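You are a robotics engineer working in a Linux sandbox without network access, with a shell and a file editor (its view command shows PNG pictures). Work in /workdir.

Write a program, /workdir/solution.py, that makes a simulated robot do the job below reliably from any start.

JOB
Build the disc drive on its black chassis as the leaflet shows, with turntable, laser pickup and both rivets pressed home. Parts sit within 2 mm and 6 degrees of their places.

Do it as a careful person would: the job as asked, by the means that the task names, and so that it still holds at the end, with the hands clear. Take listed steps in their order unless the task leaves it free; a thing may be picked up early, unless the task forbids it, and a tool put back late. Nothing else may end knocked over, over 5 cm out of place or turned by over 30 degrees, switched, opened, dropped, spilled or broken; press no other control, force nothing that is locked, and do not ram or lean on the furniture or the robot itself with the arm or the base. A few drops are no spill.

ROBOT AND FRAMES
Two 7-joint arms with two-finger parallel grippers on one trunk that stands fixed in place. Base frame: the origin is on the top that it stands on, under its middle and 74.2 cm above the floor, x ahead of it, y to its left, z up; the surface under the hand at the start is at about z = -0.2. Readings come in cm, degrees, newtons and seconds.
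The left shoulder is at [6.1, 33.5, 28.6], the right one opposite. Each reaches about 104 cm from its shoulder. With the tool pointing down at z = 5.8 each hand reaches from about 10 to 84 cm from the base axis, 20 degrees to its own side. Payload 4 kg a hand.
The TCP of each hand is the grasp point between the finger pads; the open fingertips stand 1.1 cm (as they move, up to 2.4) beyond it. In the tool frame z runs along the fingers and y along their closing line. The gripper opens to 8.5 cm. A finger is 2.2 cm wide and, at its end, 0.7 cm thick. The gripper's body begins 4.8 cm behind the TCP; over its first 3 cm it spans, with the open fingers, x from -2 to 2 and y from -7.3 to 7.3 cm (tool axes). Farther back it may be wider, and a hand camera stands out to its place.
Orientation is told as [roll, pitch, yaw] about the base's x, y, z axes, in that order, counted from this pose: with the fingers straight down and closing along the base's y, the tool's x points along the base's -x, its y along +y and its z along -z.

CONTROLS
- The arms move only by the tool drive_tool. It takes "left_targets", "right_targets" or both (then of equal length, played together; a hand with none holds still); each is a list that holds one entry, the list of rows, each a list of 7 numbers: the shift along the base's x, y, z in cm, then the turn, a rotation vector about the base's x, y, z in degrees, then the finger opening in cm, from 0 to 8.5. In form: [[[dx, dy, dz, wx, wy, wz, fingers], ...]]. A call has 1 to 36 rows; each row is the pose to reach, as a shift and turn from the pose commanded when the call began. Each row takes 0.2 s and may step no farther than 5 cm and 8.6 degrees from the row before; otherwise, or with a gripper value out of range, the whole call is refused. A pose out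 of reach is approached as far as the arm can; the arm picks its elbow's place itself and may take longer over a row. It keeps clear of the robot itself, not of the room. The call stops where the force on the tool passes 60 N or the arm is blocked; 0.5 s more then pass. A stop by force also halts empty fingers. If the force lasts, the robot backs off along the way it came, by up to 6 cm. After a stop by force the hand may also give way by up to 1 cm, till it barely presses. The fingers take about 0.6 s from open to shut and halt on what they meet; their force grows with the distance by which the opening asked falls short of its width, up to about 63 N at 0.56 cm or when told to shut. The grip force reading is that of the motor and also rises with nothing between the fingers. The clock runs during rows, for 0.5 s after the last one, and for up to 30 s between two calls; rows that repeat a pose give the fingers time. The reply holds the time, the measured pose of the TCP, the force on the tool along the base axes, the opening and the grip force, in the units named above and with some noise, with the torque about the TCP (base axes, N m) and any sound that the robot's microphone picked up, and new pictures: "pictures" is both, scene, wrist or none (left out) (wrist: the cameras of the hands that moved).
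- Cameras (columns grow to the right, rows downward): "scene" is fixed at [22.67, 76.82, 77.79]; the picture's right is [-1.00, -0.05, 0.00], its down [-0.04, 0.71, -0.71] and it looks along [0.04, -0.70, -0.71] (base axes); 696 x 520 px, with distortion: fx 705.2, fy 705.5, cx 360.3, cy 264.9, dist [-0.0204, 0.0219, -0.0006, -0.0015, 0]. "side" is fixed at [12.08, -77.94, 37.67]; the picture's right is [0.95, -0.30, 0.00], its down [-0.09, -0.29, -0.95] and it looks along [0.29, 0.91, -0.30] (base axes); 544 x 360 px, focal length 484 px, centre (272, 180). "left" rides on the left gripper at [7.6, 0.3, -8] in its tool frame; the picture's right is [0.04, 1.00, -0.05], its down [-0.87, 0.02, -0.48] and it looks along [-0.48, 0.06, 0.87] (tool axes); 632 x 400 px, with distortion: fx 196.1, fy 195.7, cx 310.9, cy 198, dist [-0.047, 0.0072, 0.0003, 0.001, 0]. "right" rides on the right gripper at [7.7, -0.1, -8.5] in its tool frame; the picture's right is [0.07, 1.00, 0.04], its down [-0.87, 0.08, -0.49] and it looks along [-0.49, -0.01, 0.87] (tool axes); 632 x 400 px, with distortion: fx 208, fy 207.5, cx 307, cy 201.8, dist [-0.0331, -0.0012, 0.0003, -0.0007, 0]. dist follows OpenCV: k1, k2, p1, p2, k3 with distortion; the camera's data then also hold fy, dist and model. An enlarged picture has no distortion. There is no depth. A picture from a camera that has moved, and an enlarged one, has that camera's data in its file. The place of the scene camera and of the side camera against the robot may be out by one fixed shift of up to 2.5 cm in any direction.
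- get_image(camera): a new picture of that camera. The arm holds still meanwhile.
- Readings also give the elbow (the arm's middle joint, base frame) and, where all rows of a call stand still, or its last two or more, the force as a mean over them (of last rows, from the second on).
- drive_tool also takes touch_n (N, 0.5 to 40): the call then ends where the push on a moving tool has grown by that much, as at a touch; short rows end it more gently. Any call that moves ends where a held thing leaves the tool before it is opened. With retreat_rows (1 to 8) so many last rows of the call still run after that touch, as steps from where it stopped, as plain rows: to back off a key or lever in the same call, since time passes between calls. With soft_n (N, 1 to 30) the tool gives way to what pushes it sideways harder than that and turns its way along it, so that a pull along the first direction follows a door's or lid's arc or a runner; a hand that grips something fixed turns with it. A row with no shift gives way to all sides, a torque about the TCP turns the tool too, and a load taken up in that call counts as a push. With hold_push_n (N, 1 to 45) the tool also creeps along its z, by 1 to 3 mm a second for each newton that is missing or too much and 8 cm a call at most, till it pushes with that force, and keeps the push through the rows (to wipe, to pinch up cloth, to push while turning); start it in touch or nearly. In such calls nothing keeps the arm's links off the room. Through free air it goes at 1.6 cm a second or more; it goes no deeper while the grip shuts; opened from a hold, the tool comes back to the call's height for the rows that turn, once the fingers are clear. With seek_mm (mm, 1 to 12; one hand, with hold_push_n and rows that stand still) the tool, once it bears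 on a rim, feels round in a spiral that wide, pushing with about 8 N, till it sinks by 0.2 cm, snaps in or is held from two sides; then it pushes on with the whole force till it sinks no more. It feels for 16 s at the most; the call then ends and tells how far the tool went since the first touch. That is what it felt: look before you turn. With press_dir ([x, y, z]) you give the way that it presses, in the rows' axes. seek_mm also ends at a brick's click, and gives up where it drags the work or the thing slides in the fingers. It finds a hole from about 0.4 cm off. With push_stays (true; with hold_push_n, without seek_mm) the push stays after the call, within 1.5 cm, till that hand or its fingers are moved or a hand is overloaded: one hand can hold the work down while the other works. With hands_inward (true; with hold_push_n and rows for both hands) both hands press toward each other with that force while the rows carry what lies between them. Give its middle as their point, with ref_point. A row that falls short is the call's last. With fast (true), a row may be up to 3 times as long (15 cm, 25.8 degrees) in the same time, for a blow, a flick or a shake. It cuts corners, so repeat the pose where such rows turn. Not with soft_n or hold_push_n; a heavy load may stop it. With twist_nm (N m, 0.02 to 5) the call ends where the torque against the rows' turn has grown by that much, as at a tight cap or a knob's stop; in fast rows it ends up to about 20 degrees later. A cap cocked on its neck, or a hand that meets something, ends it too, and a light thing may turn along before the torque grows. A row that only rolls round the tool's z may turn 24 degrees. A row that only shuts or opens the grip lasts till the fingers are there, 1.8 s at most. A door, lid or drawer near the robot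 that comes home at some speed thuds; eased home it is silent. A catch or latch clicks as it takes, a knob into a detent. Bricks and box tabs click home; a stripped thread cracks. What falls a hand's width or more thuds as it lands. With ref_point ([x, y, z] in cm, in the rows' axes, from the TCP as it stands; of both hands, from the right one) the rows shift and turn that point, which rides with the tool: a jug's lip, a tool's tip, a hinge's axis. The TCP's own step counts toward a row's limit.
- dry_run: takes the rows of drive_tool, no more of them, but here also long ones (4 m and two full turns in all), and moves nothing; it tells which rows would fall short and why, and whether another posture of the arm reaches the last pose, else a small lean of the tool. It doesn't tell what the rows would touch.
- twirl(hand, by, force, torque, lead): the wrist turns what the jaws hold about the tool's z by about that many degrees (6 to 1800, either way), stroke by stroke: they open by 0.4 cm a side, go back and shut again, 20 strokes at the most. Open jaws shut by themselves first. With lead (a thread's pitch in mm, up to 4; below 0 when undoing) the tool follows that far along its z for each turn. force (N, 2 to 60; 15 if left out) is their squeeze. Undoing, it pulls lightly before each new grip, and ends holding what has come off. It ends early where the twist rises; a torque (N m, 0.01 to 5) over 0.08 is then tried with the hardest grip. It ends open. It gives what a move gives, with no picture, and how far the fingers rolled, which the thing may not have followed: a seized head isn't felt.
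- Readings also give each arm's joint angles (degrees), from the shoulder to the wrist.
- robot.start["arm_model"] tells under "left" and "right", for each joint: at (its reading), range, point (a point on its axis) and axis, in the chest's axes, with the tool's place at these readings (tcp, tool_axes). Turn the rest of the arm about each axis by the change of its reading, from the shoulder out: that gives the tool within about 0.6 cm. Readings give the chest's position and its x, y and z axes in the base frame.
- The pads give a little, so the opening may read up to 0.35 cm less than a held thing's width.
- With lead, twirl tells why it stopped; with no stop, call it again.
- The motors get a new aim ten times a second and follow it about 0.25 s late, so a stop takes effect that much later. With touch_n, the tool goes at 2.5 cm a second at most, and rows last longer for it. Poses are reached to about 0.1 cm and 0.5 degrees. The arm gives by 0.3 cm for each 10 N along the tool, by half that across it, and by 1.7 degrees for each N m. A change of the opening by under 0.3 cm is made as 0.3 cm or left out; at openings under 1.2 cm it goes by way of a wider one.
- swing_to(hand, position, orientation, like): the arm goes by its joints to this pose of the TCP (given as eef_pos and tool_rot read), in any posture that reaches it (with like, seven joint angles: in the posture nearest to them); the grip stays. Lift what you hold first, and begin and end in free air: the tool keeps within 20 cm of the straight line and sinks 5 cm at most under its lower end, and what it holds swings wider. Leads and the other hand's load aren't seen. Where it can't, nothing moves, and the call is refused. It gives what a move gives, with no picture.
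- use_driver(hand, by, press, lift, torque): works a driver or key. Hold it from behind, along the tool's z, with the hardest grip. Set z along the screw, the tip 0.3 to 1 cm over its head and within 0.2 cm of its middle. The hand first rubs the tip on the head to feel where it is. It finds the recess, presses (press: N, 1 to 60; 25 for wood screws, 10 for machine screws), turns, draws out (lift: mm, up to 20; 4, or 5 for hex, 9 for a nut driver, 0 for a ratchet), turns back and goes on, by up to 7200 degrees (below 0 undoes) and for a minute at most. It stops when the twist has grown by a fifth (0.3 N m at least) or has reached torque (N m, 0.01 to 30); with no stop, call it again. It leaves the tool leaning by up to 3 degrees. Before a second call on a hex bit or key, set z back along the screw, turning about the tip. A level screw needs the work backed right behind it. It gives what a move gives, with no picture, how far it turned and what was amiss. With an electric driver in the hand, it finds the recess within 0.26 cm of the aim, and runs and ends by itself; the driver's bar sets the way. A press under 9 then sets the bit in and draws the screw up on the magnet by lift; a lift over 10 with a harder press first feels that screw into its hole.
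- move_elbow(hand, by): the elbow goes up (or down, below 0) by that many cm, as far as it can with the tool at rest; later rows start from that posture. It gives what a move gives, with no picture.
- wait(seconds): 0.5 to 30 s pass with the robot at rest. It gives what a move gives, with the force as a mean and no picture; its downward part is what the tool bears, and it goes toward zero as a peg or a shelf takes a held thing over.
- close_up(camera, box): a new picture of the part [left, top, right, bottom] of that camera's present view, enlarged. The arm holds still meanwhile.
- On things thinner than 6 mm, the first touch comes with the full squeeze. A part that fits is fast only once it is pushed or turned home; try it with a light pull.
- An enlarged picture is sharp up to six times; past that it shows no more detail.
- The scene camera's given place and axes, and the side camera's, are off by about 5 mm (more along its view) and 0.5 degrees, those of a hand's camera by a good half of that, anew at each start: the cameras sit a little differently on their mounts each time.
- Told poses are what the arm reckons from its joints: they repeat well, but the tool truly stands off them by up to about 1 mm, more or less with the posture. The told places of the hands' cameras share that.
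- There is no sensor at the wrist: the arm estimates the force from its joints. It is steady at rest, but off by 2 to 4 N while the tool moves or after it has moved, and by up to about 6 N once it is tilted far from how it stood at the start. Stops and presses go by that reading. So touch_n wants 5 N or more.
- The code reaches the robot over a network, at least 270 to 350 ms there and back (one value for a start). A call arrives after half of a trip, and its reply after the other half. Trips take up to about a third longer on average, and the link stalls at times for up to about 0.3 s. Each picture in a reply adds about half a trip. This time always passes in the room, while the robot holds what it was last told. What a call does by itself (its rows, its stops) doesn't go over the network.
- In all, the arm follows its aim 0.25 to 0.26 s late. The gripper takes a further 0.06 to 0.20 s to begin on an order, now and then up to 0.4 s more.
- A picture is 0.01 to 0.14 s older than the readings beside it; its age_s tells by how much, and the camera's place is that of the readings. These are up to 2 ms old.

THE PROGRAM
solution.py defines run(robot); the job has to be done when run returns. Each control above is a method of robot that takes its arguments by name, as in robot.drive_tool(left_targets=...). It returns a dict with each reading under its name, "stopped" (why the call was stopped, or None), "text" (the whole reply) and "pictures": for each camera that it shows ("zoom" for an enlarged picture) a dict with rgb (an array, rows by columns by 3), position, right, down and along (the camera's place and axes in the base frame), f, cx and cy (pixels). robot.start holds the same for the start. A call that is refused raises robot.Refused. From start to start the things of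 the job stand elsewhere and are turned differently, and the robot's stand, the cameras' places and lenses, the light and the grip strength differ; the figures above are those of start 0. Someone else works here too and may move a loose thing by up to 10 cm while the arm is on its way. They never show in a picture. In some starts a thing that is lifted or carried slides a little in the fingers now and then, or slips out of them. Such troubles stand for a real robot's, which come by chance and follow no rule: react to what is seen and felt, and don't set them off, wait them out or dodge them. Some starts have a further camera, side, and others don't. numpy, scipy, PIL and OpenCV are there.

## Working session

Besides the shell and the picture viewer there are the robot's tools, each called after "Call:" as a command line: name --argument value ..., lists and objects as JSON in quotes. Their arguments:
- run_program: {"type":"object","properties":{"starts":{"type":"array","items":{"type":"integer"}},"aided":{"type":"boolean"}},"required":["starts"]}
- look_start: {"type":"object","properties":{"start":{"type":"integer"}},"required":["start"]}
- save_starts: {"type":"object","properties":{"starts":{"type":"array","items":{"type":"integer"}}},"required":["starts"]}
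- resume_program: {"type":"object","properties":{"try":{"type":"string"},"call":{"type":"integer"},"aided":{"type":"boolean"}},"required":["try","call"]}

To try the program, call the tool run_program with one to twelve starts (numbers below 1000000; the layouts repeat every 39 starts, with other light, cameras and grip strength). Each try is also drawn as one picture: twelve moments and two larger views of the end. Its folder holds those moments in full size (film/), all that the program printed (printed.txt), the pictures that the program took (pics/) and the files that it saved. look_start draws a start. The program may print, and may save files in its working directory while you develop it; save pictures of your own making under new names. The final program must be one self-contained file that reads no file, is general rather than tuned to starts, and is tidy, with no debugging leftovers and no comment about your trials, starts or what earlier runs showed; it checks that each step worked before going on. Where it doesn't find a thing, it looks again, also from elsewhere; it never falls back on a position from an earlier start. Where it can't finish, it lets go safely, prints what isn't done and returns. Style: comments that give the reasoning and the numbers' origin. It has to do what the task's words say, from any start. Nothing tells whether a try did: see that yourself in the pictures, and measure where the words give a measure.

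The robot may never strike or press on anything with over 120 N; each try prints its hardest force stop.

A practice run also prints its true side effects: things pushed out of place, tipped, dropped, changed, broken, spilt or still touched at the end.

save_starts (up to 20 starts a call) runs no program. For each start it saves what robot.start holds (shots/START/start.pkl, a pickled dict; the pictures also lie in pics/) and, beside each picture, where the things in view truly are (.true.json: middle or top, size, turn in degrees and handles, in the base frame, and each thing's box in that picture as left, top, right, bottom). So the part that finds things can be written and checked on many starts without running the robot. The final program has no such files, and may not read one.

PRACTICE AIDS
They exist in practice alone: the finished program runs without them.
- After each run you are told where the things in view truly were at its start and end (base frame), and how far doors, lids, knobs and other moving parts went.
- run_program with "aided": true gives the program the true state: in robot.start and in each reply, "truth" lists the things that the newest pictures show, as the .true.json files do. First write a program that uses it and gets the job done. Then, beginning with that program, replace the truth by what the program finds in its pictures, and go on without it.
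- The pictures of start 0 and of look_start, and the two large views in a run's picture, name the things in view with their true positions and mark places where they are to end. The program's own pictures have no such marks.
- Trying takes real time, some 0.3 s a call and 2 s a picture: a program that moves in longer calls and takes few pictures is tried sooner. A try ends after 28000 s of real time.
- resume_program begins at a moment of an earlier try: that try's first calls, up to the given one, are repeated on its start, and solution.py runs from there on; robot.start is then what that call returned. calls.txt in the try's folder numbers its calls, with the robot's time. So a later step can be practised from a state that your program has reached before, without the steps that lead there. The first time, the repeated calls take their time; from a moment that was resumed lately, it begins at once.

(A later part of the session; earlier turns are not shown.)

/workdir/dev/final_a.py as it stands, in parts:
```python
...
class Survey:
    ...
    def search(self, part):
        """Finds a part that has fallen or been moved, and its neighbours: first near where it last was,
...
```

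Call:
run_program --starts '[290,291,292,293,294,295,296,297,298,299,300,301]'

```text
start 290: the program ran to its end; ended at 935 s after 526 calls; force stops 0; side effects: none; picture: runs/039_start290/film.png
truly, at the start (base frame, cm): rubber damper middle [22.5, 9.1, 1.0], turned -56.0 degrees; rubber damper middle [19.8, 5.0, 1.0], turned 58.0 degrees; rubber damper middle [32.2, 5.5, 1.0], turned -172.0 degrees; rubber damper middle [32.8, 22.4, 0.2], turned 177.0 degrees; motor frame middle [39.7, -30.4, 1.2], turned 159.0 degrees; large gear middle [42.5, 19.5, 1.3], turned 133.0 degrees; double gear middle [36.5, 14.5, 1.5], turned 64.0 degrees; belt pulley middle [45.4, 7.8, 1.4], turned -74.0 degrees; clamp bridge middle [21.3, -30.5, 0.9], turned -2.0 degrees; disc clamper middle [29.5, -33.7, 1.3], turned -77.0 degrees; laser pickup middle [28.2, -25.9, 1.0], turned 92.0 degrees; disc turntable middle [35.5, -41.3, 0.8], turned 145.0 degrees; push rivet middle [17.0, -5.1, 0.4], turned -169.0 degrees; push rivet middle [19.9, -14.8, 1.0], turned 87.0 degrees; disc drive leaflet middle [60.2, -10.2, 12.0], turned -91.0 degrees; drive chassis middle [33.7, -10.2, 3.4], turned -93.0 degrees
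truly, at the end (base frame, cm): rubber damper middle [31.7, -8.2, 2.3], turned -15.0 degrees; rubber damper middle [35.9, -8.4, 2.3], turned 6.0 degrees; rubber damper middle [35.5, -18.1, 2.3], turned 172.0 degrees; rubber damper middle [31.3, -17.9, 2.3], turned -58.0 degrees; motor frame middle [33.6, -13.2, 4.0], turned -93.0 degrees; large gear middle [30.5, -3.5, 2.5], turned 131.0 degrees; double gear middle [33.8, -2.5, 2.8], turned 39.0 degrees; belt pulley middle [36.5, -3.9, 3.6], turned -92.0 degrees; clamp bridge middle [33.8, -10.3, 6.5], turned 87.0 degrees; disc clamper middle [33.8, -10.3, 6.7], turned -116.0 degrees; laser pickup middle [33.5, -14.9, 4.7], turned -93.0 degrees; disc turntable middle [33.8, -10.3, 4.8], turned -158.0 degrees; push rivet middle [28.3, -10.0, 6.2], turned -155.0 degrees; push rivet middle [39.2, -10.5, 6.2], turned 45.0 degrees; small disc player middle [52.9, -65.8, 2.7], turned -93.0 degrees; white signal plug middle [39.8, -68.9, -0.1], turned 95.0 degrees
Trying again: the rear orange damper slipped out.
The drive is built.

start 291: the program ran to its end; ended at 817 s after 457 calls; force stops 0; side effects: none; picture: runs/039_start291/film.png
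truly, at the start (base frame, cm): rubber damper middle [37.0, 28.9, 0.3], turned 143.0 degrees; rubber damper middle [18.3, 6.0, 0.3], turned -72.0 degrees; rubber damper middle [25.0, 16.5, 1.2], turned 129.0 degrees; rubber damper middle [30.4, 28.6, 0.3], turned -86.0 degrees; motor frame middle [44.4, -19.6, 1.4], turned 29.0 degrees; large gear middle [44.2, 30.0, 1.0], turned -174.0 degrees; double gear middle [37.7, 22.7, 1.7], turned -127.0 degrees; belt pulley middle [45.9, 17.7, 1.6], turned -111.0 degrees; clamp bridge middle [27.4, -23.5, 1.1], turned -177.0 degrees; disc clamper middle [21.8, -12.6, 1.5], turned 13.0 degrees; laser pickup middle [24.9, -4.5, 1.2], turned -23.0 degrees; disc turntable middle [37.1, -25.2, 1.2], turned 106.0 degrees; push rivet middle [18.2, 11.2, 0.3], turned 96.0 degrees; push rivet middle [27.1, 27.9, 0.3], turned -49.0 degrees; drive chassis middle [36.2, -1.9, 3.5], turned -84.0 degrees; teal job board middle [35.2, -2.0, 0.9], turned -84.0 degrees
truly, at the end (base frame, cm): rubber damper middle [34.0, -0.3, 2.4], turned 74.0 degrees; rubber damper middle [38.0, 0.1, 2.4], turned -49.0 degrees; rubber damper middle [38.8, -9.0, 2.4], turned 123.0 degrees; rubber damper middle [35.0, -9.3, 2.4], turned -82.0 degrees; motor frame middle [36.5, -4.7, 4.0], turned -84.0 degrees; large gear middle [32.3, 3.9, 2.6], turned -176.0 degrees; double gear middle [35.2, 5.3, 2.9], turned -131.0 degrees; belt pulley middle [37.9, 4.4, 3.6], turned -117.0 degrees; clamp bridge middle [36.2, -1.9, 6.4], turned -84.0 degrees; disc clamper middle [36.2, -1.8, 6.6], turned -52.0 degrees; laser pickup middle [36.6, -6.2, 4.7], turned -84.0 degrees; disc turntable middle [36.2, -1.9, 4.7], turned 85.0 degrees; push rivet middle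 [41.3, -1.4, 6.2], turned 138.0 degrees; push rivet middle [31.1, -2.4, 6.1], turned 162.0 degrees; yellow signal lead middle [34.3, -62.1, 0.0]; yellow signal plug middle [45.6, -64.3, 0.2], turned 52.0 degrees
Trying again: the clamp bridge isn't where it was.
The drive is built.

start 292: the program ran to its end; ended at 802 s after 443 calls; force stops 0; side effects: none; picture: runs/039_start292/film.png
truly, at the start (base frame, cm): rubber damper middle [32.7, 2.8, 1.1], turned -10.0 degrees; rubber damper middle [29.3, 16.6, 0.3], turned -53.0 degrees; rubber damper middle [37.7, 16.6, 0.3], turned 22.0 degrees; rubber damper middle [22.7, 9.4, 1.1], turned -165.0 degrees; motor frame middle [41.4, -32.1, 1.3], turned 24.0 degrees; large gear middle [38.6, 10.8, 1.4], turned 103.0 degrees; double gear middle [45.9, -17.8, 1.6], turned -13.0 degrees; belt pulley middle [42.8, 0.1, 1.5], turned -98.0 degrees; clamp bridge middle [24.1, -33.4, 1.0], turned 3.0 degrees; disc clamper middle [21.1, -18.8, 1.4], turned 131.0 degrees; laser pickup middle [32.7, -29.6, 1.2], turned -62.0 degrees; disc turntable middle [28.5, -42.6, 0.7], turned 159.0 degrees; push rivet middle [18.4, -12.6, 0.2], turned -27.0 degrees; push rivet middle [16.1, 1.9, 0.2], turned 88.0 degrees; disc drive leaflet middle [60.8, -14.0, 13.3], turned -91.0 degrees; small disc player middle [55.5, -65.2, 3.0], turned -91.0 degrees
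truly, at the end (base frame, cm): rubber damper middle [36.8, -12.0, 2.3], turned 66.0 degrees; rubber damper middle [32.9, -12.0, 2.3], turned -109.0 degrees; rubber damper middle [32.8, -20.9, 2.3], turned -2.0 degrees; rubber damper middle [36.6, -20.8, 2.3], turned -174.0 degrees; motor frame middle [34.8, -16.4, 3.8], turned -91.0 degrees; large gear middle [31.5, -7.7, 2.5], turned 97.0 degrees; double gear middle [34.5, -6.6, 2.8], turned -6.0 degrees; belt pulley middle [37.1, -7.8, 3.5], turned -78.0 degrees; clamp bridge middle [34.8, -13.7, 6.2], turned 89.0 degrees; disc clamper middle [34.8, -13.7, 6.4], turned 104.0 degrees; laser pickup middle [34.7, -18.0, 4.5], turned -91.0 degrees; disc turntable middle [34.8, -13.7, 4.6], turned -133.0 degrees; push rivet middle [39.8, -13.8, 5.9], turned 69.0 degrees; push rivet middle [29.8, -13.7, 5.9], turned -153.0 degrees; white signal plug middle [38.1, -66.9, 0.2], turned 79.0 degrees; green signal plug middle [42.5, -65.1, 0.2], turned 84.0 degrees
Trying again: the front rivet isn't where it was.
The drive is built.

start 293: the program ran to its end; ended at 778 s after 435 calls; force stops 0; side effects: none; picture: runs/039_start293/film.png
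truly, at the start (base frame, cm): rubber damper middle [30.6, 30.8, 0.6], turned 82.0 degrees; rubber damper middle [25.0, 18.9, 0.6], turned 127.0 degrees; rubber damper middle [27.2, 31.3, 0.6], turned 91.0 degrees; rubber damper middle [44.8, 27.8, 0.6], turned 157.0 degrees; motor frame middle [41.1, -17.4, 0.8], turned -88.0 degrees; large gear middle [48.6, 31.5, 0.9], turned -8.0 degrees; double gear middle [39.5, 22.2, 1.1], turned 79.0 degrees; belt pulley middle [47.9, 8.4, 1.0], turned -53.0 degrees; clamp bridge middle [21.0, -16.4, 0.5], turned 66.0 degrees; disc clamper middle [18.7, -26.3, 0.1], turned 100.0 degrees; laser pickup middle [33.2, -12.2, 0.7], turned 53.0 degrees; disc turntable middle [37.0, -26.9, -0.3], turned -61.0 degrees; push rivet middle [28.5, 18.0, 0.6], turned -24.0 degrees; push rivet middle [22.0, 5.8, 0.6], turned -85.0 degrees; drive chassis middle [34.8, 3.9, 3.0], turned -91.0 degrees; teal job board middle [33.8, 3.9, 0.3], turned -91.0 degrees
truly, at the end (base frame, cm): rubber damper middle [32.8, 5.7, 1.8], turned 56.0 degrees; rubber damper middle [36.8, 5.6, 1.8], turned 91.0 degrees; rubber damper middle [32.6, -3.5, 1.8], turned 87.0 degrees; rubber damper middle [36.6, -3.6, 1.8], turned 98.0 degrees; motor frame middle [34.7, 1.0, 3.5], turned -91.0 degrees; large gear middle [31.5, 10.2, 2.1], turned -52.0 degrees; double gear middle [34.6, 11.3, 2.4], turned 78.0 degrees; belt pulley middle [37.2, 10.0, 3.1], turned -37.0 degrees; clamp bridge middle [34.7, 3.8, 5.9], turned 89.0 degrees; disc clamper middle [34.8, 3.8, 6.1], turned 156.0 degrees; laser pickup middle [34.6, -0.6, 4.2], turned -91.0 degrees; disc turntable middle [34.8, 3.8, 4.2], turned -118.0 degrees; push rivet middle [29.5, 4.0, 5.6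], turned 169.0 degrees; push rivet middle [40.0, 3.7, 5.6], turned -100.0 degrees; yellow signal plug middle [39.4, -68.2, -0.4], turned 90.0 degrees; yellow signal plug middle [42.7, -68.0, -0.4], turned 53.0 degrees
The drive is built.

start 294: the program ran to its end; ended at 794 s after 446 calls; force stops 0; side effects: none; picture: runs/039_start294/film.png
truly, at the start (base frame, cm): rubber damper middle [21.2, 26.2, 0.9], turned 5.0 degrees; rubber damper middle [44.8, 28.4, 0.9], turned -92.0 degrees; rubber damper middle [21.5, 14.0, 0.9], turned 133.0 degrees; rubber damper middle [17.9, 20.4, 0.9], turned -68.0 degrees; motor frame middle [42.6, -22.3, 1.1], turned -170.0 degrees; large gear middle [35.7, 25.8, 1.2], turned -119.0 degrees; double gear middle [33.6, 14.8, 1.5], turned 121.0 degrees; belt pulley middle [41.7, 17.9, 1.4], turned 21.0 degrees; clamp bridge middle [27.3, -24.7, 0.8], turned 176.0 degrees; disc clamper middle [24.1, -10.0, 1.3], turned -90.0 degrees; laser pickup middle [33.6, -23.8, 0.9], turned -161.0 degrees; disc turntable middle [36.8, -32.6, 0.9], turned 12.0 degrees; push rivet middle [22.1, -6.9, 0.9], turned -62.0 degrees; push rivet middle [16.5, 17.0, 0.9], turned 58.0 degrees; drive chassis middle [35.9, -2.7, 3.4], turned -84.0 degrees; teal job board middle [34.8, -2.9, 0.6], turned -84.0 degrees
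truly, at the end (base frame, cm): rubber damper middle [33.5, -1.0, 2.2], turned -50.0 degrees; rubber damper middle [37.8, -0.6, 2.2], turned -152.0 degrees; rubber damper middle [38.9, -10.4, 2.2], turned 139.0 degrees; rubber damper middle [34.6, -10.9, 2.2], turned -73.0 degrees; motor frame middle [36.2, -5.8, 4.0], turned -84.0 degrees; large gear middle [31.5, 3.5, 2.5], turned -122.0 degrees; double gear middle [34.7, 5.2, 2.8], turned 119.0 degrees; belt pulley middle [37.6, 4.2, 3.6], turned 16.0 degrees; clamp bridge middle [35.9, -2.7, 6.6], turned 96.0 degrees; disc clamper middle [35.9, -2.7, 6.8], turned -10.0 degrees; laser pickup middle [36.4, -7.5, 4.7], turned -84.0 degrees; disc turntable middle [35.9, -2.8, 4.8], turned 27.0 degrees; push rivet middle [41.5, -2.1, 6.3], turned 136.0 degrees; push rivet middle [30.3, -3.3, 6.3], turned 165.0 degrees; yellow signal lead middle [36.5, -68.5, -0.6]; yellow signal plug middle [46.3, -68.3, -0.2], turned 66.0 degrees
Trying again: the large gear isn't where it was.
The drive is built.

start 295: the program ran to its end; ended at 787 s after 459 calls; force stops 0; side effects: none; picture: runs/039_start295/film.png
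truly, at the start (base frame, cm): rubber damper middle [33.2, 9.6, 0.9], turned -145.0 degrees; rubber damper middle [41.1, 23.6, 0.0], turned 177.0 degrees; rubber damper middle [22.4, 13.2, 0.9], turned -113.0 degrees; rubber damper middle [53.4, 16.8, 0.1], turned 88.0 degrees; motor frame middle [41.6, -27.0, 1.1], turned -67.0 degrees; large gear middle [48.7, 22.1, 1.2], turned 69.0 degrees; double gear middle [47.4, -1.5, 1.4], turned 67.0 degrees; belt pulley middle [29.7, 17.1, 1.3], turned 97.0 degrees; clamp bridge middle [24.6, -26.6, 0.8], turned 173.0 degrees; disc clamper middle [47.0, 11.8, 1.2], turned 168.0 degrees; laser pickup middle [30.8, -28.0, 0.9], turned -65.0 degrees; disc turntable middle [34.2, -35.4, 0.9], turned 15.0 degrees; push rivet middle [24.4, 17.0, 0.9], turned 130.0 degrees; push rivet middle [34.3, -22.1, 0.9], turned -80.0 degrees; disc drive leaflet middle [61.6, -8.5, 11.9], turned -93.0 degrees; drive chassis middle [35.8, -7.1, 3.3], turned -93.0 degrees
truly, at the end (base frame, cm): rubber damper middle [38.0, -5.3, 2.2], turned -59.0 degrees; rubber damper middle [33.9, -5.1, 2.2], turned 64.0 degrees; rubber damper middle [37.4, -14.8, 2.2], turned -108.0 degrees; rubber damper middle [33.3, -14.6, 2.2], turned 167.0 degrees; motor frame middle [35.7, -10.0, 3.8], turned -93.0 degrees; large gear middle [32.7, -0.5, 2.4], turned 62.0 degrees; double gear middle [35.9, 0.5, 2.7], turned 91.0 degrees; belt pulley middle [38.5, -0.8, 3.4], turned 90.0 degrees; clamp bridge middle [35.8, -7.1, 6.3], turned 87.0 degrees; disc clamper middle [35.7, -7.1, 6.5], turned -139.0 degrees; laser pickup middle [35.6, -11.6, 4.5], turned -94.0 degrees; disc turntable middle [35.8, -7.1, 4.6], turned 34.0 degrees; push rivet middle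 [30.4, -6.8, 6.0], turned -178.0 degrees; push rivet middle [41.1, -7.4, 6.0], turned -151.0 degrees; white signal plug middle [36.9, -63.5, -0.2], turned 115.0 degrees; white signal plug middle [35.7, -70.6, -0.2], turned 103.0 degrees
The drive is built.

start 296: the program ran to its end; ended at 894 s after 484 calls; force stops 0; side effects: none; picture: runs/039_start296/film.png
truly, at the start (base frame, cm): rubber damper middle [39.1, 13.1, 0.4], turned 149.0 degrees; rubber damper middle [27.8, -0.9, 1.3], turned 113.0 degrees; rubber damper middle [15.1, -0.3, 0.4], turned -54.0 degrees; rubber damper middle [23.7, 14.6, 0.4], turned 102.0 degrees; motor frame middle [34.5, -40.0, 1.5], turned 160.0 degrees; large gear middle [45.7, 9.6, 1.4], turned -24.0 degrees; double gear middle [32.6, 2.1, 1.8], turned -89.0 degrees; belt pulley middle [38.8, 0.6, 1.7], turned 127.0 degrees; clamp bridge middle [17.1, -34.9, 1.1], turned 157.0 degrees; disc clamper middle [17.6, -15.0, 1.6], turned 96.0 degrees; laser pickup middle [16.4, -25.9, 1.3], turned 22.0 degrees; disc turntable middle [23.4, -45.0, 0.8], turned -168.0 degrees; push rivet middle [22.0, -1.3, 1.2], turned -62.0 degrees; push rivet middle [33.8, 11.7, 0.4], turned 88.0 degrees; disc drive leaflet middle [55.9, -19.5, 12.9], turned -96.0 degrees; drive chassis middle [30.0, -16.9, 3.5], turned -96.0 degrees
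truly, at the end (base frame, cm): rubber damper middle [28.3, -15.0, 2.4], turned 144.0 degrees; rubber damper middle [32.1, -15.4, 2.4], turned 85.0 degrees; rubber damper middle [31.2, -24.0, 2.4], turned -45.0 degrees; rubber damper middle [27.4, -23.7, 2.4], turned 98.0 degrees; motor frame middle [29.7, -19.5, 3.9], turned -96.0 degrees; large gear middle [27.4, -10.7, 2.7], turned -121.0 degrees; double gear middle [30.4, -9.9, 2.9], turned -98.0 degrees; belt pulley middle [32.8, -11.3, 3.6], turned 121.0 degrees; clamp bridge middle [30.0, -16.9, 6.3], turned -95.0 degrees; disc clamper middle [30.0, -16.9, 6.4], turned 95.0 degrees; laser pickup middle [29.6, -21.0, 4.6], turned -96.0 degrees; disc turntable middle [30.0, -16.9, 4.7], turned -108.0 degrees; push rivet middle [34.9, -17.4, 6.0], turned 175.0 degrees; push rivet middle [25.1, -16.4, 6.0], turned -156.0 degrees; small disc player middle [46.5, -71.0, 3.2], turned -98.0 degrees; green signal plug middle [31.7, -66.0, 0.3], turned 84.0 degrees
The drive is built.

start 297: the program ran to its end; ended at 972 s after 539 calls; force stops 0; side effects: none; picture: runs/039_start297/film.png
truly, at the start (base frame, cm): rubber damper middle [24.8, 19.2, 1.0], turned 88.0 degrees; rubber damper middle [29.5, 25.0, 0.3], turned -4.0 degrees; rubber damper middle [21.4, 14.3, 1.0], turned -150.0 degrees; rubber damper middle [18.0, 20.5, 0.2], turned 80.0 degrees; motor frame middle [39.8, -27.0, 1.2], turned -138.0 degrees; large gear middle [50.6, 23.0, 0.4], turned 157.0 degrees; double gear middle [32.4, 15.1, 1.5], turned 53.0 degrees; belt pulley middle [46.1, 0.7, 1.4], turned 159.0 degrees; clamp bridge middle [21.0, -18.9, 0.9], turned -2.0 degrees; disc clamper middle [15.5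, -11.9, 0.5], turned -27.0 degrees; laser pickup middle [18.4, -2.0, 0.9], turned -46.0 degrees; disc turntable middle [26.6, -31.0, 0.7], turned -34.0 degrees; push rivet middle [32.6, 22.2, 1.0], turned -168.0 degrees; push rivet middle [27.8, 24.9, 0.6], turned 20.0 degrees; drive chassis middle [33.4, -3.9, 3.2], turned -95.0 degrees; disc drive leaflet middle [59.3, -6.0, 12.4], turned -95.0 degrees
truly, at the end (base frame, cm): rubber damper middle [35.4, -2.4, 2.1], turned 151.0 degrees; rubber damper middle [31.7, -2.1, 2.1], turned -71.0 degrees; rubber damper middle [34.8, -10.9, 2.1], turned -150.0 degrees; rubber damper middle [31.0, -10.6, 2.1], turned 69.0 degrees; motor frame middle [33.2, -6.5, 3.6], turned -95.0 degrees; large gear middle [30.7, 2.1, 2.4], turned 167.0 degrees; double gear middle [33.7, 2.9, 2.6], turned 48.0 degrees; belt pulley middle [36.0, 1.6, 3.3], turned 140.0 degrees; clamp bridge middle [33.4, -4.0, 5.9], turned 86.0 degrees; disc clamper middle [33.4, -4.0, 6.0], turned -104.0 degrees; laser pickup middle [33.1, -8.0, 4.3], turned -94.0 degrees; disc turntable middle [33.5, -3.9, 4.3], turned 47.0 degrees; push rivet middle [28.6, -3.6, 5.6], turned -147.0 degrees; push rivet middle [38.2, -4.3, 5.6], turned 54.0 degrees; small disc player middle [51.2, -60.0, 3.0], turned -95.0 degrees; white signal plug middle [37.4, -69.0, 0.1], turned 78.0 degrees
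The drive is built.

start 298: the program ran to its end; ended at 775 s after 444 calls; force stops 0; side effects: none; picture: runs/039_start298/film.png
truly, at the start (base frame, cm): rubber damper middle [29.6, 31.0, 1.0], turned 30.0 degrees; rubber damper middle [18.0, 0.1, 1.0], turned 157.0 degrees; rubber damper middle [22.5, 30.5, 1.0], turned 99.0 degrees; rubber damper middle [33.0, 28.3, 1.0], turned 119.0 degrees; motor frame middle [37.6, -20.4, 1.2], turned 138.0 degrees; large gear middle [40.1, 27.6, 1.2], turned 55.0 degrees; double gear middle [32.4, 18.7, 1.5], turned -167.0 degrees; belt pulley middle [43.5, 11.8, 1.4], turned 47.0 degrees; clamp bridge middle [20.1, -16.9, 0.8], turned -176.0 degrees; disc clamper middle [14.1, -10.1, 1.3], turned 7.0 degrees; laser pickup middle [15.1, -2.3, 1.0], turned 88.0 degrees; disc turntable middle [24.0, -26.9, 0.9], turned -96.0 degrees; push rivet middle [15.1, 17.3, 0.9], turned 143.0 degrees; push rivet middle [29.0, -17.9, 0.9], turned -48.0 degrees; disc drive leaflet middle [57.6, 2.4, 13.5], turned -91.0 degrees; drive chassis middle [31.1, 3.3, 3.4], turned -92.0 degrees
truly, at the end (base frame, cm): rubber damper middle [29.1, 5.3, 2.3], turned -35.0 degrees; rubber damper middle [28.7, -4.5, 2.3], turned 108.0 degrees; rubber damper middle [33.0, -4.6, 2.3], turned 127.0 degrees; motor frame middle [31.1, 0.3, 4.0], turned -92.0 degrees; large gear middle [27.7, 10.0, 2.5], turned 59.0 degrees; double gear middle [31.0, 11.2, 2.8], turned -165.0 degrees; belt pulley middle [33.8, 9.8, 3.6], turned 68.0 degrees; clamp bridge middle [31.2, 3.4, 6.6], turned -92.0 degrees; disc clamper middle [31.1, 3.3, 6.7], turned 38.0 degrees; laser pickup middle [31.0, -1.4, 4.7], turned -92.0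 degrees; disc turntable middle [31.1, 3.3, 4.8], turned -82.0 degrees; push rivet middle [25.6, 3.5, 6.2], turned -149.0 degrees; yellow signal plug middle [38.2, -70.8, -0.2], turned 89.0 degrees; yellow signal plug middle [34.2, -61.1, -0.2], turned 135.0 degrees; white signal plug middle [35.6, -57.2, -0.2], turned 88.0 degrees; home theatre amplifier middle [50.5, -80.8, 4.0], turned -92.0 degrees
Trying again: the front rivet doesn't show between the fingers.
The drive is built.

start 299: the program ran to its end; ended at 862 s after 477 calls; force stops 0; side effects: none; picture: runs/039_start299/film.png
truly, at the start (base frame, cm): rubber damper middle [26.3, -18.6, 0.9], turned -91.0 degrees; rubber damper middle [34.2, 4.9, 0.9], turned 177.0 degrees; rubber damper middle [23.9, 3.9, 0.9], turned -108.0 degrees; rubber damper middle [35.8, 10.4, 0.9], turned -118.0 degrees; motor frame middle [41.0, -42.9, 1.1], turned 38.0 degrees; large gear middle [50.8, 12.3, 0.3], turned -67.0 degrees; double gear middle [46.3, -20.3, 1.4], turned 69.0 degrees; belt pulley middle [24.8, -25.2, 1.3], turned -125.0 degrees; clamp bridge middle [26.0, -35.4, 0.8], turned 166.0 degrees; disc clamper middle [47.7, -7.2, 1.2], turned -64.0 degrees; laser pickup middle [18.3, -26.2, 0.5], turned 134.0 degrees; disc turntable middle [34.1, -37.6, 0.9], turned -58.0 degrees; push rivet middle [19.2, -11.0, 0.0], turned 129.0 degrees; push rivet middle [27.8, 3.7, 0.9], turned 173.0 degrees; disc drive leaflet middle [62.6, -19.1, 13.6], turned -95.0 degrees; drive chassis middle [35.8, -17.4, 3.1], turned -93.0 degrees
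truly, at the end (base frame, cm): rubber damper middle [37.9, -15.8, 2.1], turned -97.0 degrees; rubber damper middle [34.0, -15.6, 2.1], turned -93.0 degrees; rubber damper middle [37.4, -24.7, 2.1], turned -127.0 degrees; rubber damper middle [33.5, -24.5, 2.1], turned -111.0 degrees; motor frame middle [35.7, -20.2, 3.6], turned -93.0 degrees; large gear middle [32.9, -11.3, 2.3], turned -70.0 degrees; double gear middle [35.9, -10.3, 2.6], turned 63.0 degrees; belt pulley middle [38.4, -11.6, 3.3], turned -132.0 degrees; clamp bridge middle [35.8, -17.4, 6.0], turned 87.0 degrees; disc clamper middle [35.8, -17.4, 6.1], turned -1.0 degrees; laser pickup middle [35.6, -21.7, 4.3], turned -93.0 degrees; disc turntable middle [35.8, -17.5, 4.3], turned -2.0 degrees; push rivet middle [40.8, -17.7, 5.7], turned 96.0 degrees; push rivet middle [30.8, -17.1, 5.7], turned 169.0 degrees; green signal plug middle [37.6, -65.5, -0.1], turned 142.0 degrees; green signal plug middle [42.2, -61.2, -0.1], turned 105.0 degrees
Trying again: the laser pickup didn't come up with the fingers.
The drive is built.

start 300: the program ran to its end; ended at 921 s after 469 calls; force stops 0; side effects: none; picture: runs/039_start300/film.png
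truly, at the start (base frame, cm): rubber damper middle [29.0, 24.0, 1.1], turned 134.0 degrees; rubber damper middle [33.9, 23.9, 1.1], turned 69.0 degrees; rubber damper middle [18.7, 26.4, 0.3], turned -5.0 degrees; rubber damper middle [22.0, -7.3, 1.1], turned -99.0 degrees; motor frame middle [42.8, -18.7, 1.3], turned -140.0 degrees; large gear middle [46.2, 29.7, 0.5], turned -168.0 degrees; double gear middle [46.5, 7.2, 1.6], turned -1.0 degrees; belt pulley middle [42.3, 20.6, 1.5], turned -98.0 degrees; clamp bridge middle [28.2, -20.4, 1.0], turned -176.0 degrees; disc clamper middle [22.7, 11.0, 1.4], turned 162.0 degrees; laser pickup middle [41.6, -31.7, 0.3], turned -143.0 degrees; disc turntable middle [34.0, -25.6, 1.1], turned 74.0 degrees; push rivet middle [26.9, -13.3, 1.1], turned -1.0 degrees; push rivet middle [17.2, 3.7, 0.2], turned 117.0 degrees; disc drive leaflet middle [61.6, -1.1, 12.0], turned -83.0 degrees; drive chassis middle [35.4, -1.3, 3.3], turned -84.0 degrees
truly, at the end (base frame, cm): rubber damper middle [33.5, 0.0, 2.2], turned 68.0 degrees; rubber damper middle [37.2, 0.4, 2.2], turned 161.0 degrees; rubber damper middle [34.4, -8.6, 2.2], turned -40.0 degrees; rubber damper middle [38.1, -8.2, 2.2], turned -96.0 degrees; motor frame middle [35.8, -4.1, 3.7], turned -84.0 degrees; large gear middle [31.7, 4.0, 2.5], turned -166.0 degrees; double gear middle [34.5, 5.4, 2.7], turned -11.0 degrees; belt pulley middle [37.1, 4.5, 3.4], turned -98.0 degrees; clamp bridge middle [35.6, -1.5, 6.1], turned 96.0 degrees; disc clamper middle [35.5, -1.5, 6.2], turned 119.0 degrees; laser pickup middle [36.0, -5.6, 4.4], turned -84.0 degrees; disc turntable middle [35.5, -1.5, 4.5], turned 50.0 degrees; push rivet middle [40.4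, -0.9, 5.8], turned -113.0 degrees; push rivet middle [30.7, -2.0, 5.8], turned -176.0 degrees; yellow signal lead middle [36.5, -67.3, -0.2]; white signal lead middle [36.4, -57.5, -0.2]
The drive is built.

start 301: the program ran to its end; ended at 805 s after 452 calls; force stops 0; side effects: none; picture: runs/039_start301/film.png
truly, at the start (base frame, cm): rubber damper middle [31.9, 22.3, 0.8], turned 93.0 degrees; rubber damper middle [35.0, 22.5, 0.8], turned 95.0 degrees; rubber damper middle [36.4, 25.7, 0.8], turned 99.0 degrees; rubber damper middle [31.4, 25.9, 0.8], turned 122.0 degrees; motor frame middle [45.9, -20.9, 1.0], turned -100.0 degrees; large gear middle [49.0, 23.1, 1.1], turned 103.0 degrees; double gear middle [49.1, 12.8, 1.3], turned -47.0 degrees; belt pulley middle [29.7, 16.0, 1.2], turned -164.0 degrees; clamp bridge middle [25.6, -20.1, 0.6], turned -177.0 degrees; disc clamper middle [36.2, 17.8, 1.1], turned -139.0 degrees; laser pickup middle [31.6, -21.3, 0.8], turned -126.0 degrees; disc turntable middle [33.4, -29.5, 0.7], turned -124.0 degrees; push rivet middle [19.4, -16.5, 0.2], turned 154.0 degrees; push rivet middle [18.0, 4.1, -0.2], turned -127.0 degrees; drive chassis middle [36.3, -1.5, 3.2], turned -90.0 degrees; teal job board middle [35.2, -1.5, 0.5], turned -90.0 degrees
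truly, at the end (base frame, cm): rubber damper middle [34.2, 0.3, 2.0], turned 72.0 degrees; rubber damper middle [38.3, 0.3, 2.0], turned 120.0 degrees; rubber damper middle [38.3, -9.2, 2.0], turned 98.0 degrees; rubber damper middle [34.2, -9.2, 2.0], turned 127.0 degrees; motor frame middle [36.3, -4.5, 3.7], turned -89.0 degrees; large gear middle [32.7, 4.9, 2.3], turned 106.0 degrees; double gear middle [35.9, 6.1, 2.6], turned -42.0 degrees; belt pulley middle [38.6, 4.9, 3.3], turned -169.0 degrees; clamp bridge middle [36.2, -1.6, 6.2], turned -90.0 degrees; disc clamper middle [36.2, -1.6, 6.4], turned 156.0 degrees; laser pickup middle [36.3, -6.1, 4.4], turned -90.0 degrees; disc turntable middle [36.2, -1.6, 4.5], turned -122.0 degrees; push rivet middle [30.9, -1.6, 5.9], turned 128.0 degrees; push rivet middle [41.7, -1.5, 5.9], turned -70.0 degrees; yellow signal plug middle [43.1, -67.6, -0.3], turned 93.0 degrees; white signal plug middle [44.5, -65.3, -0.3], turned 94.0 degrees
The drive is built.
```

View /workdir/runs/039_start298/film.png

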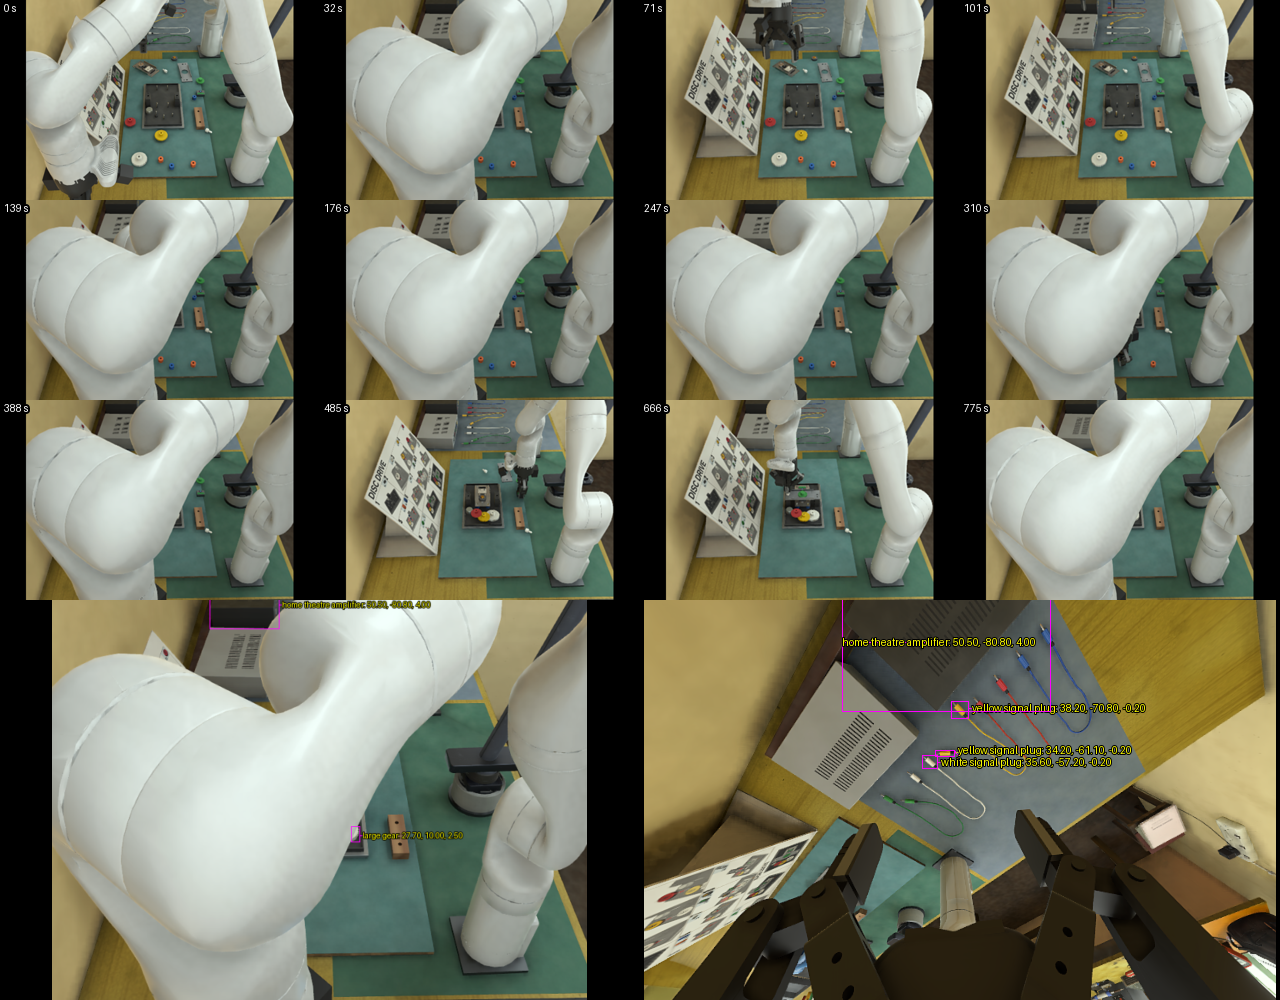

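```bash
cd /workdir; ls runs/039_start298 runs/039_start298/film; ls runs/039_start298/pics | tail -12; tail -40 runs/039_start298/calls.txt | cut -c1-220
```

```text
runs/039_start298:
calls.txt
film
film.png
pics
printed.txt
solution.py

runs/039_start298/film:
00_0s.png
01_32s.png
02_71s.png
03_101s.png
04_139s.png
05_176s.png
06_247s.png
07_310s.png
08_388s.png
09_485s.png
10_666s.png
11_775s.png
468_zoom.json
468_zoom.png
472_zoom.json
472_zoom.png
477_zoom.json
477_zoom.png
480_zoom.json
480_zoom.png
484_zoom.json
484_zoom.png
491_zoom.json
491_zoom.png
405 707.7 s drive_tool
406 709.5 s drive_tool
407 709.7 s close_up
408 711.6 s drive_tool
409 711.8 s close_up
410 718.7 s drive_tool
411 720.5 s drive_tool
412 720.8 s close_up
413 723.3 s drive_tool
414 724.9 s drive_tool
415 725.1 s close_up
416 726.7 s drive_tool
417 730.2 s drive_tool
418 733.4 s drive_tool
419 733.7 s close_up
420 734.3 s close_up
421 734.8 s close_up
422 736.3 s drive_tool
423 744.3 s drive_tool
424 744.6 s close_up
425 746.1 s drive_tool
426 747.3 s drive_tool
427 748.3 s drive_tool
428 749.9 s drive_tool
429 750.1 s close_up
430 751.6 s drive_tool
431 753.0 s drive_tool
432 753.2 s close_up
433 754.8 s drive_tool
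434 757.4 s drive_tool
435 758.6 s drive_tool
436 758.9 s close_up
437 760.1 s drive_tool
438 763.4 s drive_tool
439 765.0 s drive_tool
440 766.5 s drive_tool
441 767.7 s drive_tool
442 769.1 s drive_tool
443 769.4 s close_up
444 775.0 s drive_tool
```

```bash
cd /workdir && cat > dev/ends.py <<'EOF'
import sys,glob,cv2,numpy as np,re
b=sys.argv[1]; mode=sys.argv[2]
ims=[]
for d in sorted(glob.glob('runs/%s_*'%b)):
    if mode=='pic':
        fs=sorted(glob.glob(d+'/pics/*.png'),key=lambda f:int(re.search(r'(\d+)_',f.split('/')[-1]).group(1))); f=fs[-1]
        im=cv2.resize(cv2.imread(f),(480,304),interpolation=cv2.INTER_AREA)
    else:
        im=cv2.imread(d+'/film.png')[600:]; im=cv2.resize(im,(720,225),interpolation=cv2.INTER_AREA)
    cv2.putText(im,d.split('start')[1],(4,22),0,0.8,(0,255,255),2); ims.append(im)
c=3 if mode=='pic' else 2
while len(ims)%c: ims.append(ims[0]*0)
cv2.imwrite('view/ends_%s_%s.png'%(b,mode),np.vstack([np.hstack(ims[i:i+c]) for i in range(0,len(ims),c)]))
EOF
python3 dev/ends.py 039 pic; python3 dev/ends.py 039 film; ls view | tail -3
```

```text
pulley.png
rivet.png
turntable.png
```

View /workdir/view/ends_039_pic.png

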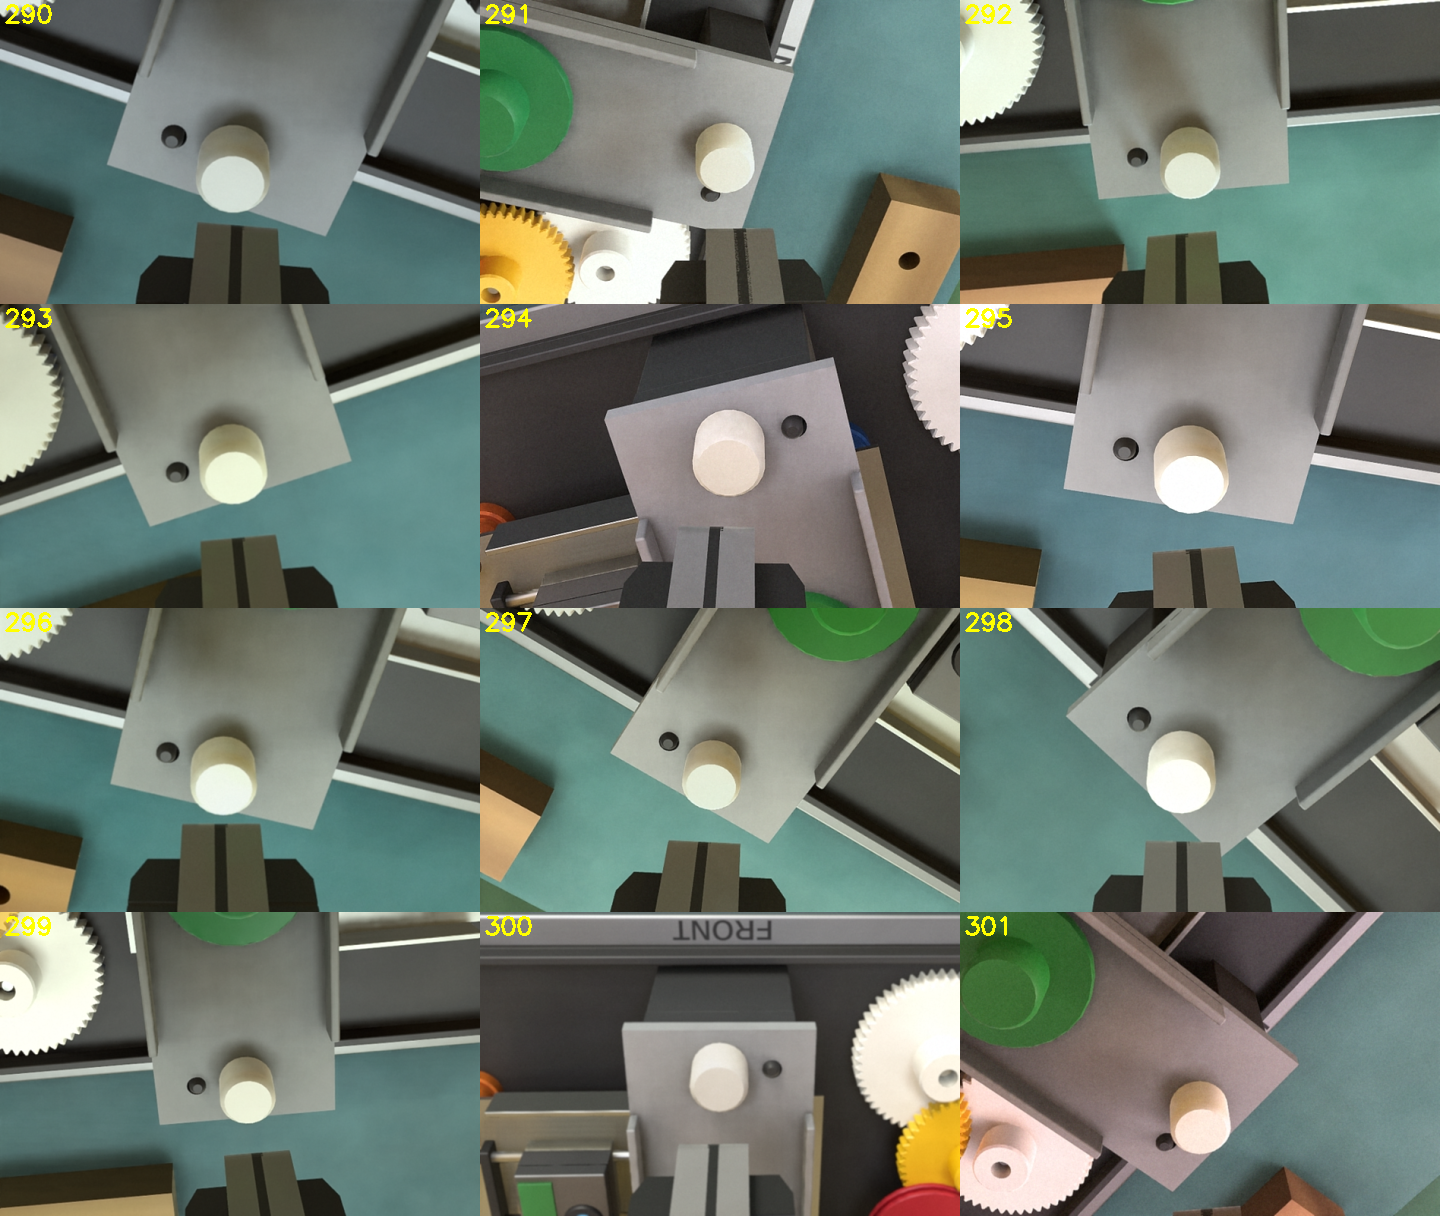

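View /workdir/view/ends_039_film.png

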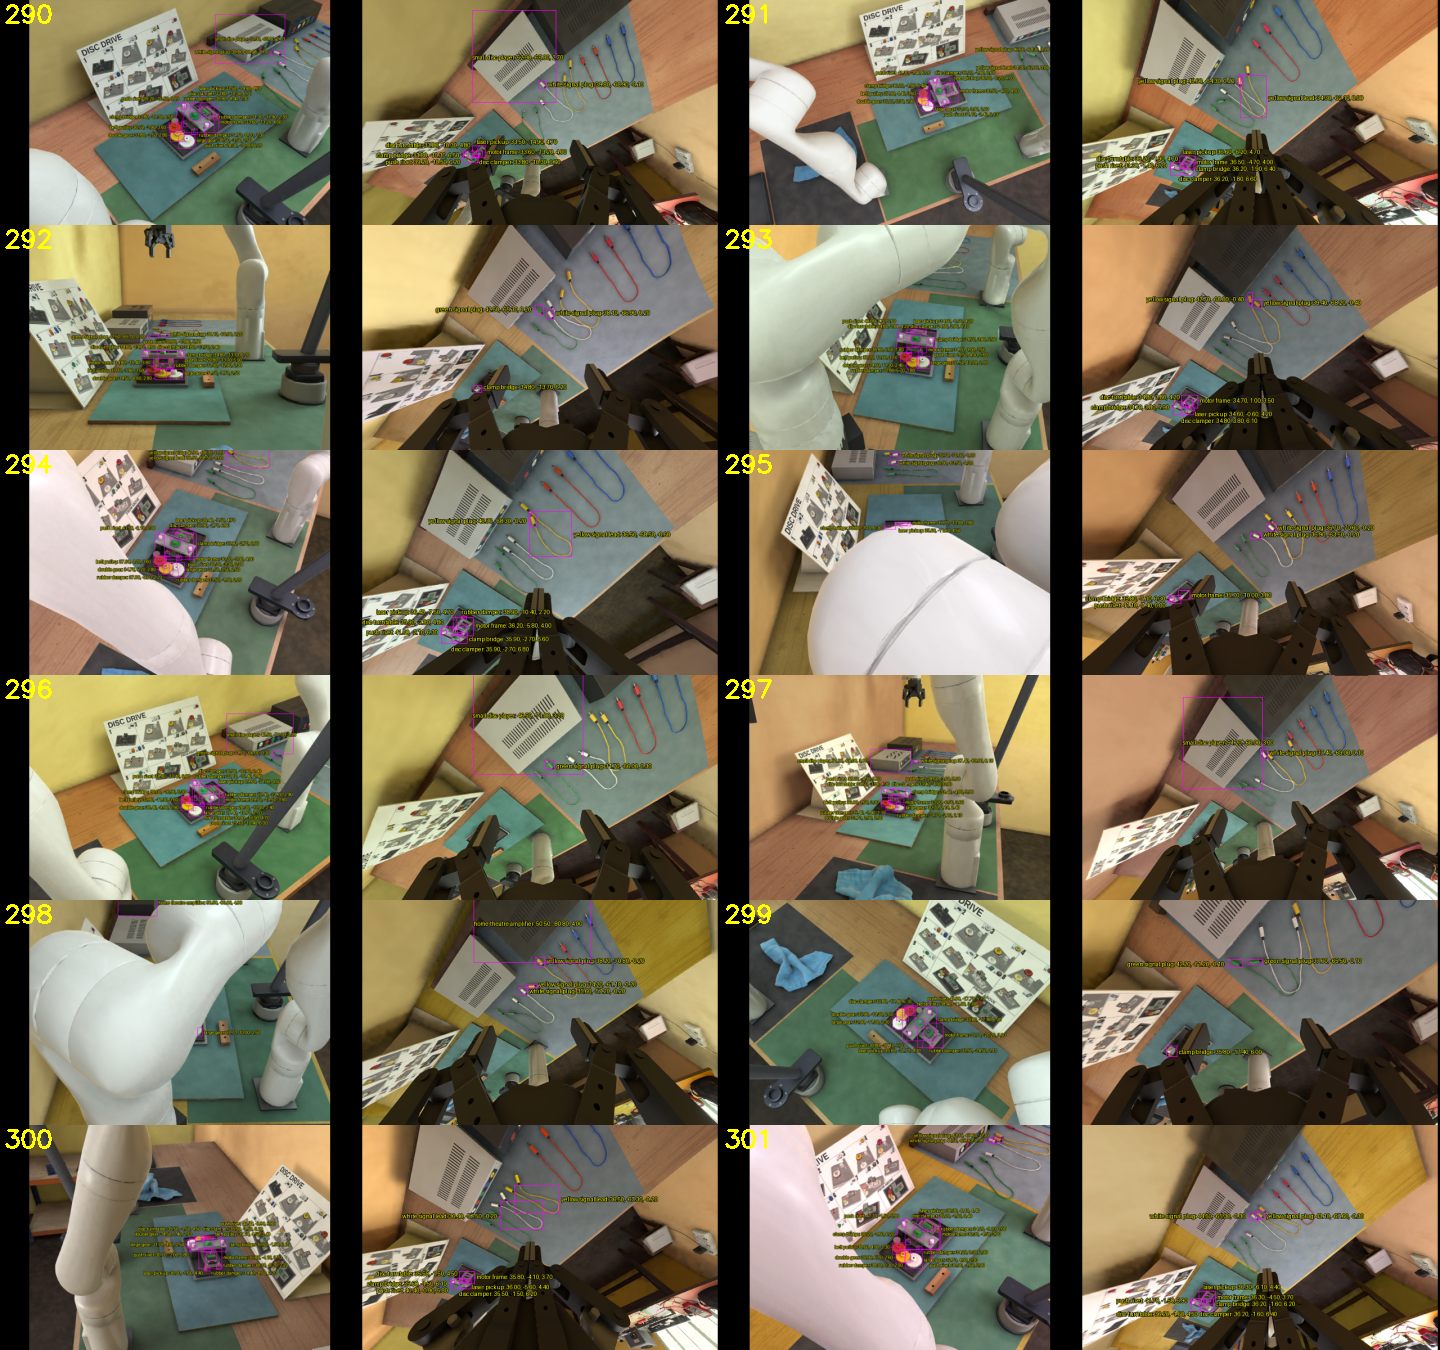

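```bash
cd /workdir && python3 - <<'EOF'
import glob,cv2,numpy as np,re
def fs(d): return sorted(glob.glob(d+'/pics/*.png'),key=lambda f:int(f.split('/')[-1].split('_')[0]))
a=fs('runs/039_start298'); print(len(a))
sel=a[-24:]
ims=[]
for f in sel:
    im=cv2.resize(cv2.imread(f),(380,240),interpolation=cv2.INTER_AREA); cv2.putText(im,f.split('/')[-1][:3],(4,22),0,0.7,(0,255,255),2); ims.append(im)
cv2.imwrite('view/e298.png',np.vstack([np.hstack(ims[i:i+4]) for i in range(0,24,4)]))
EOF
```

```text
144
```

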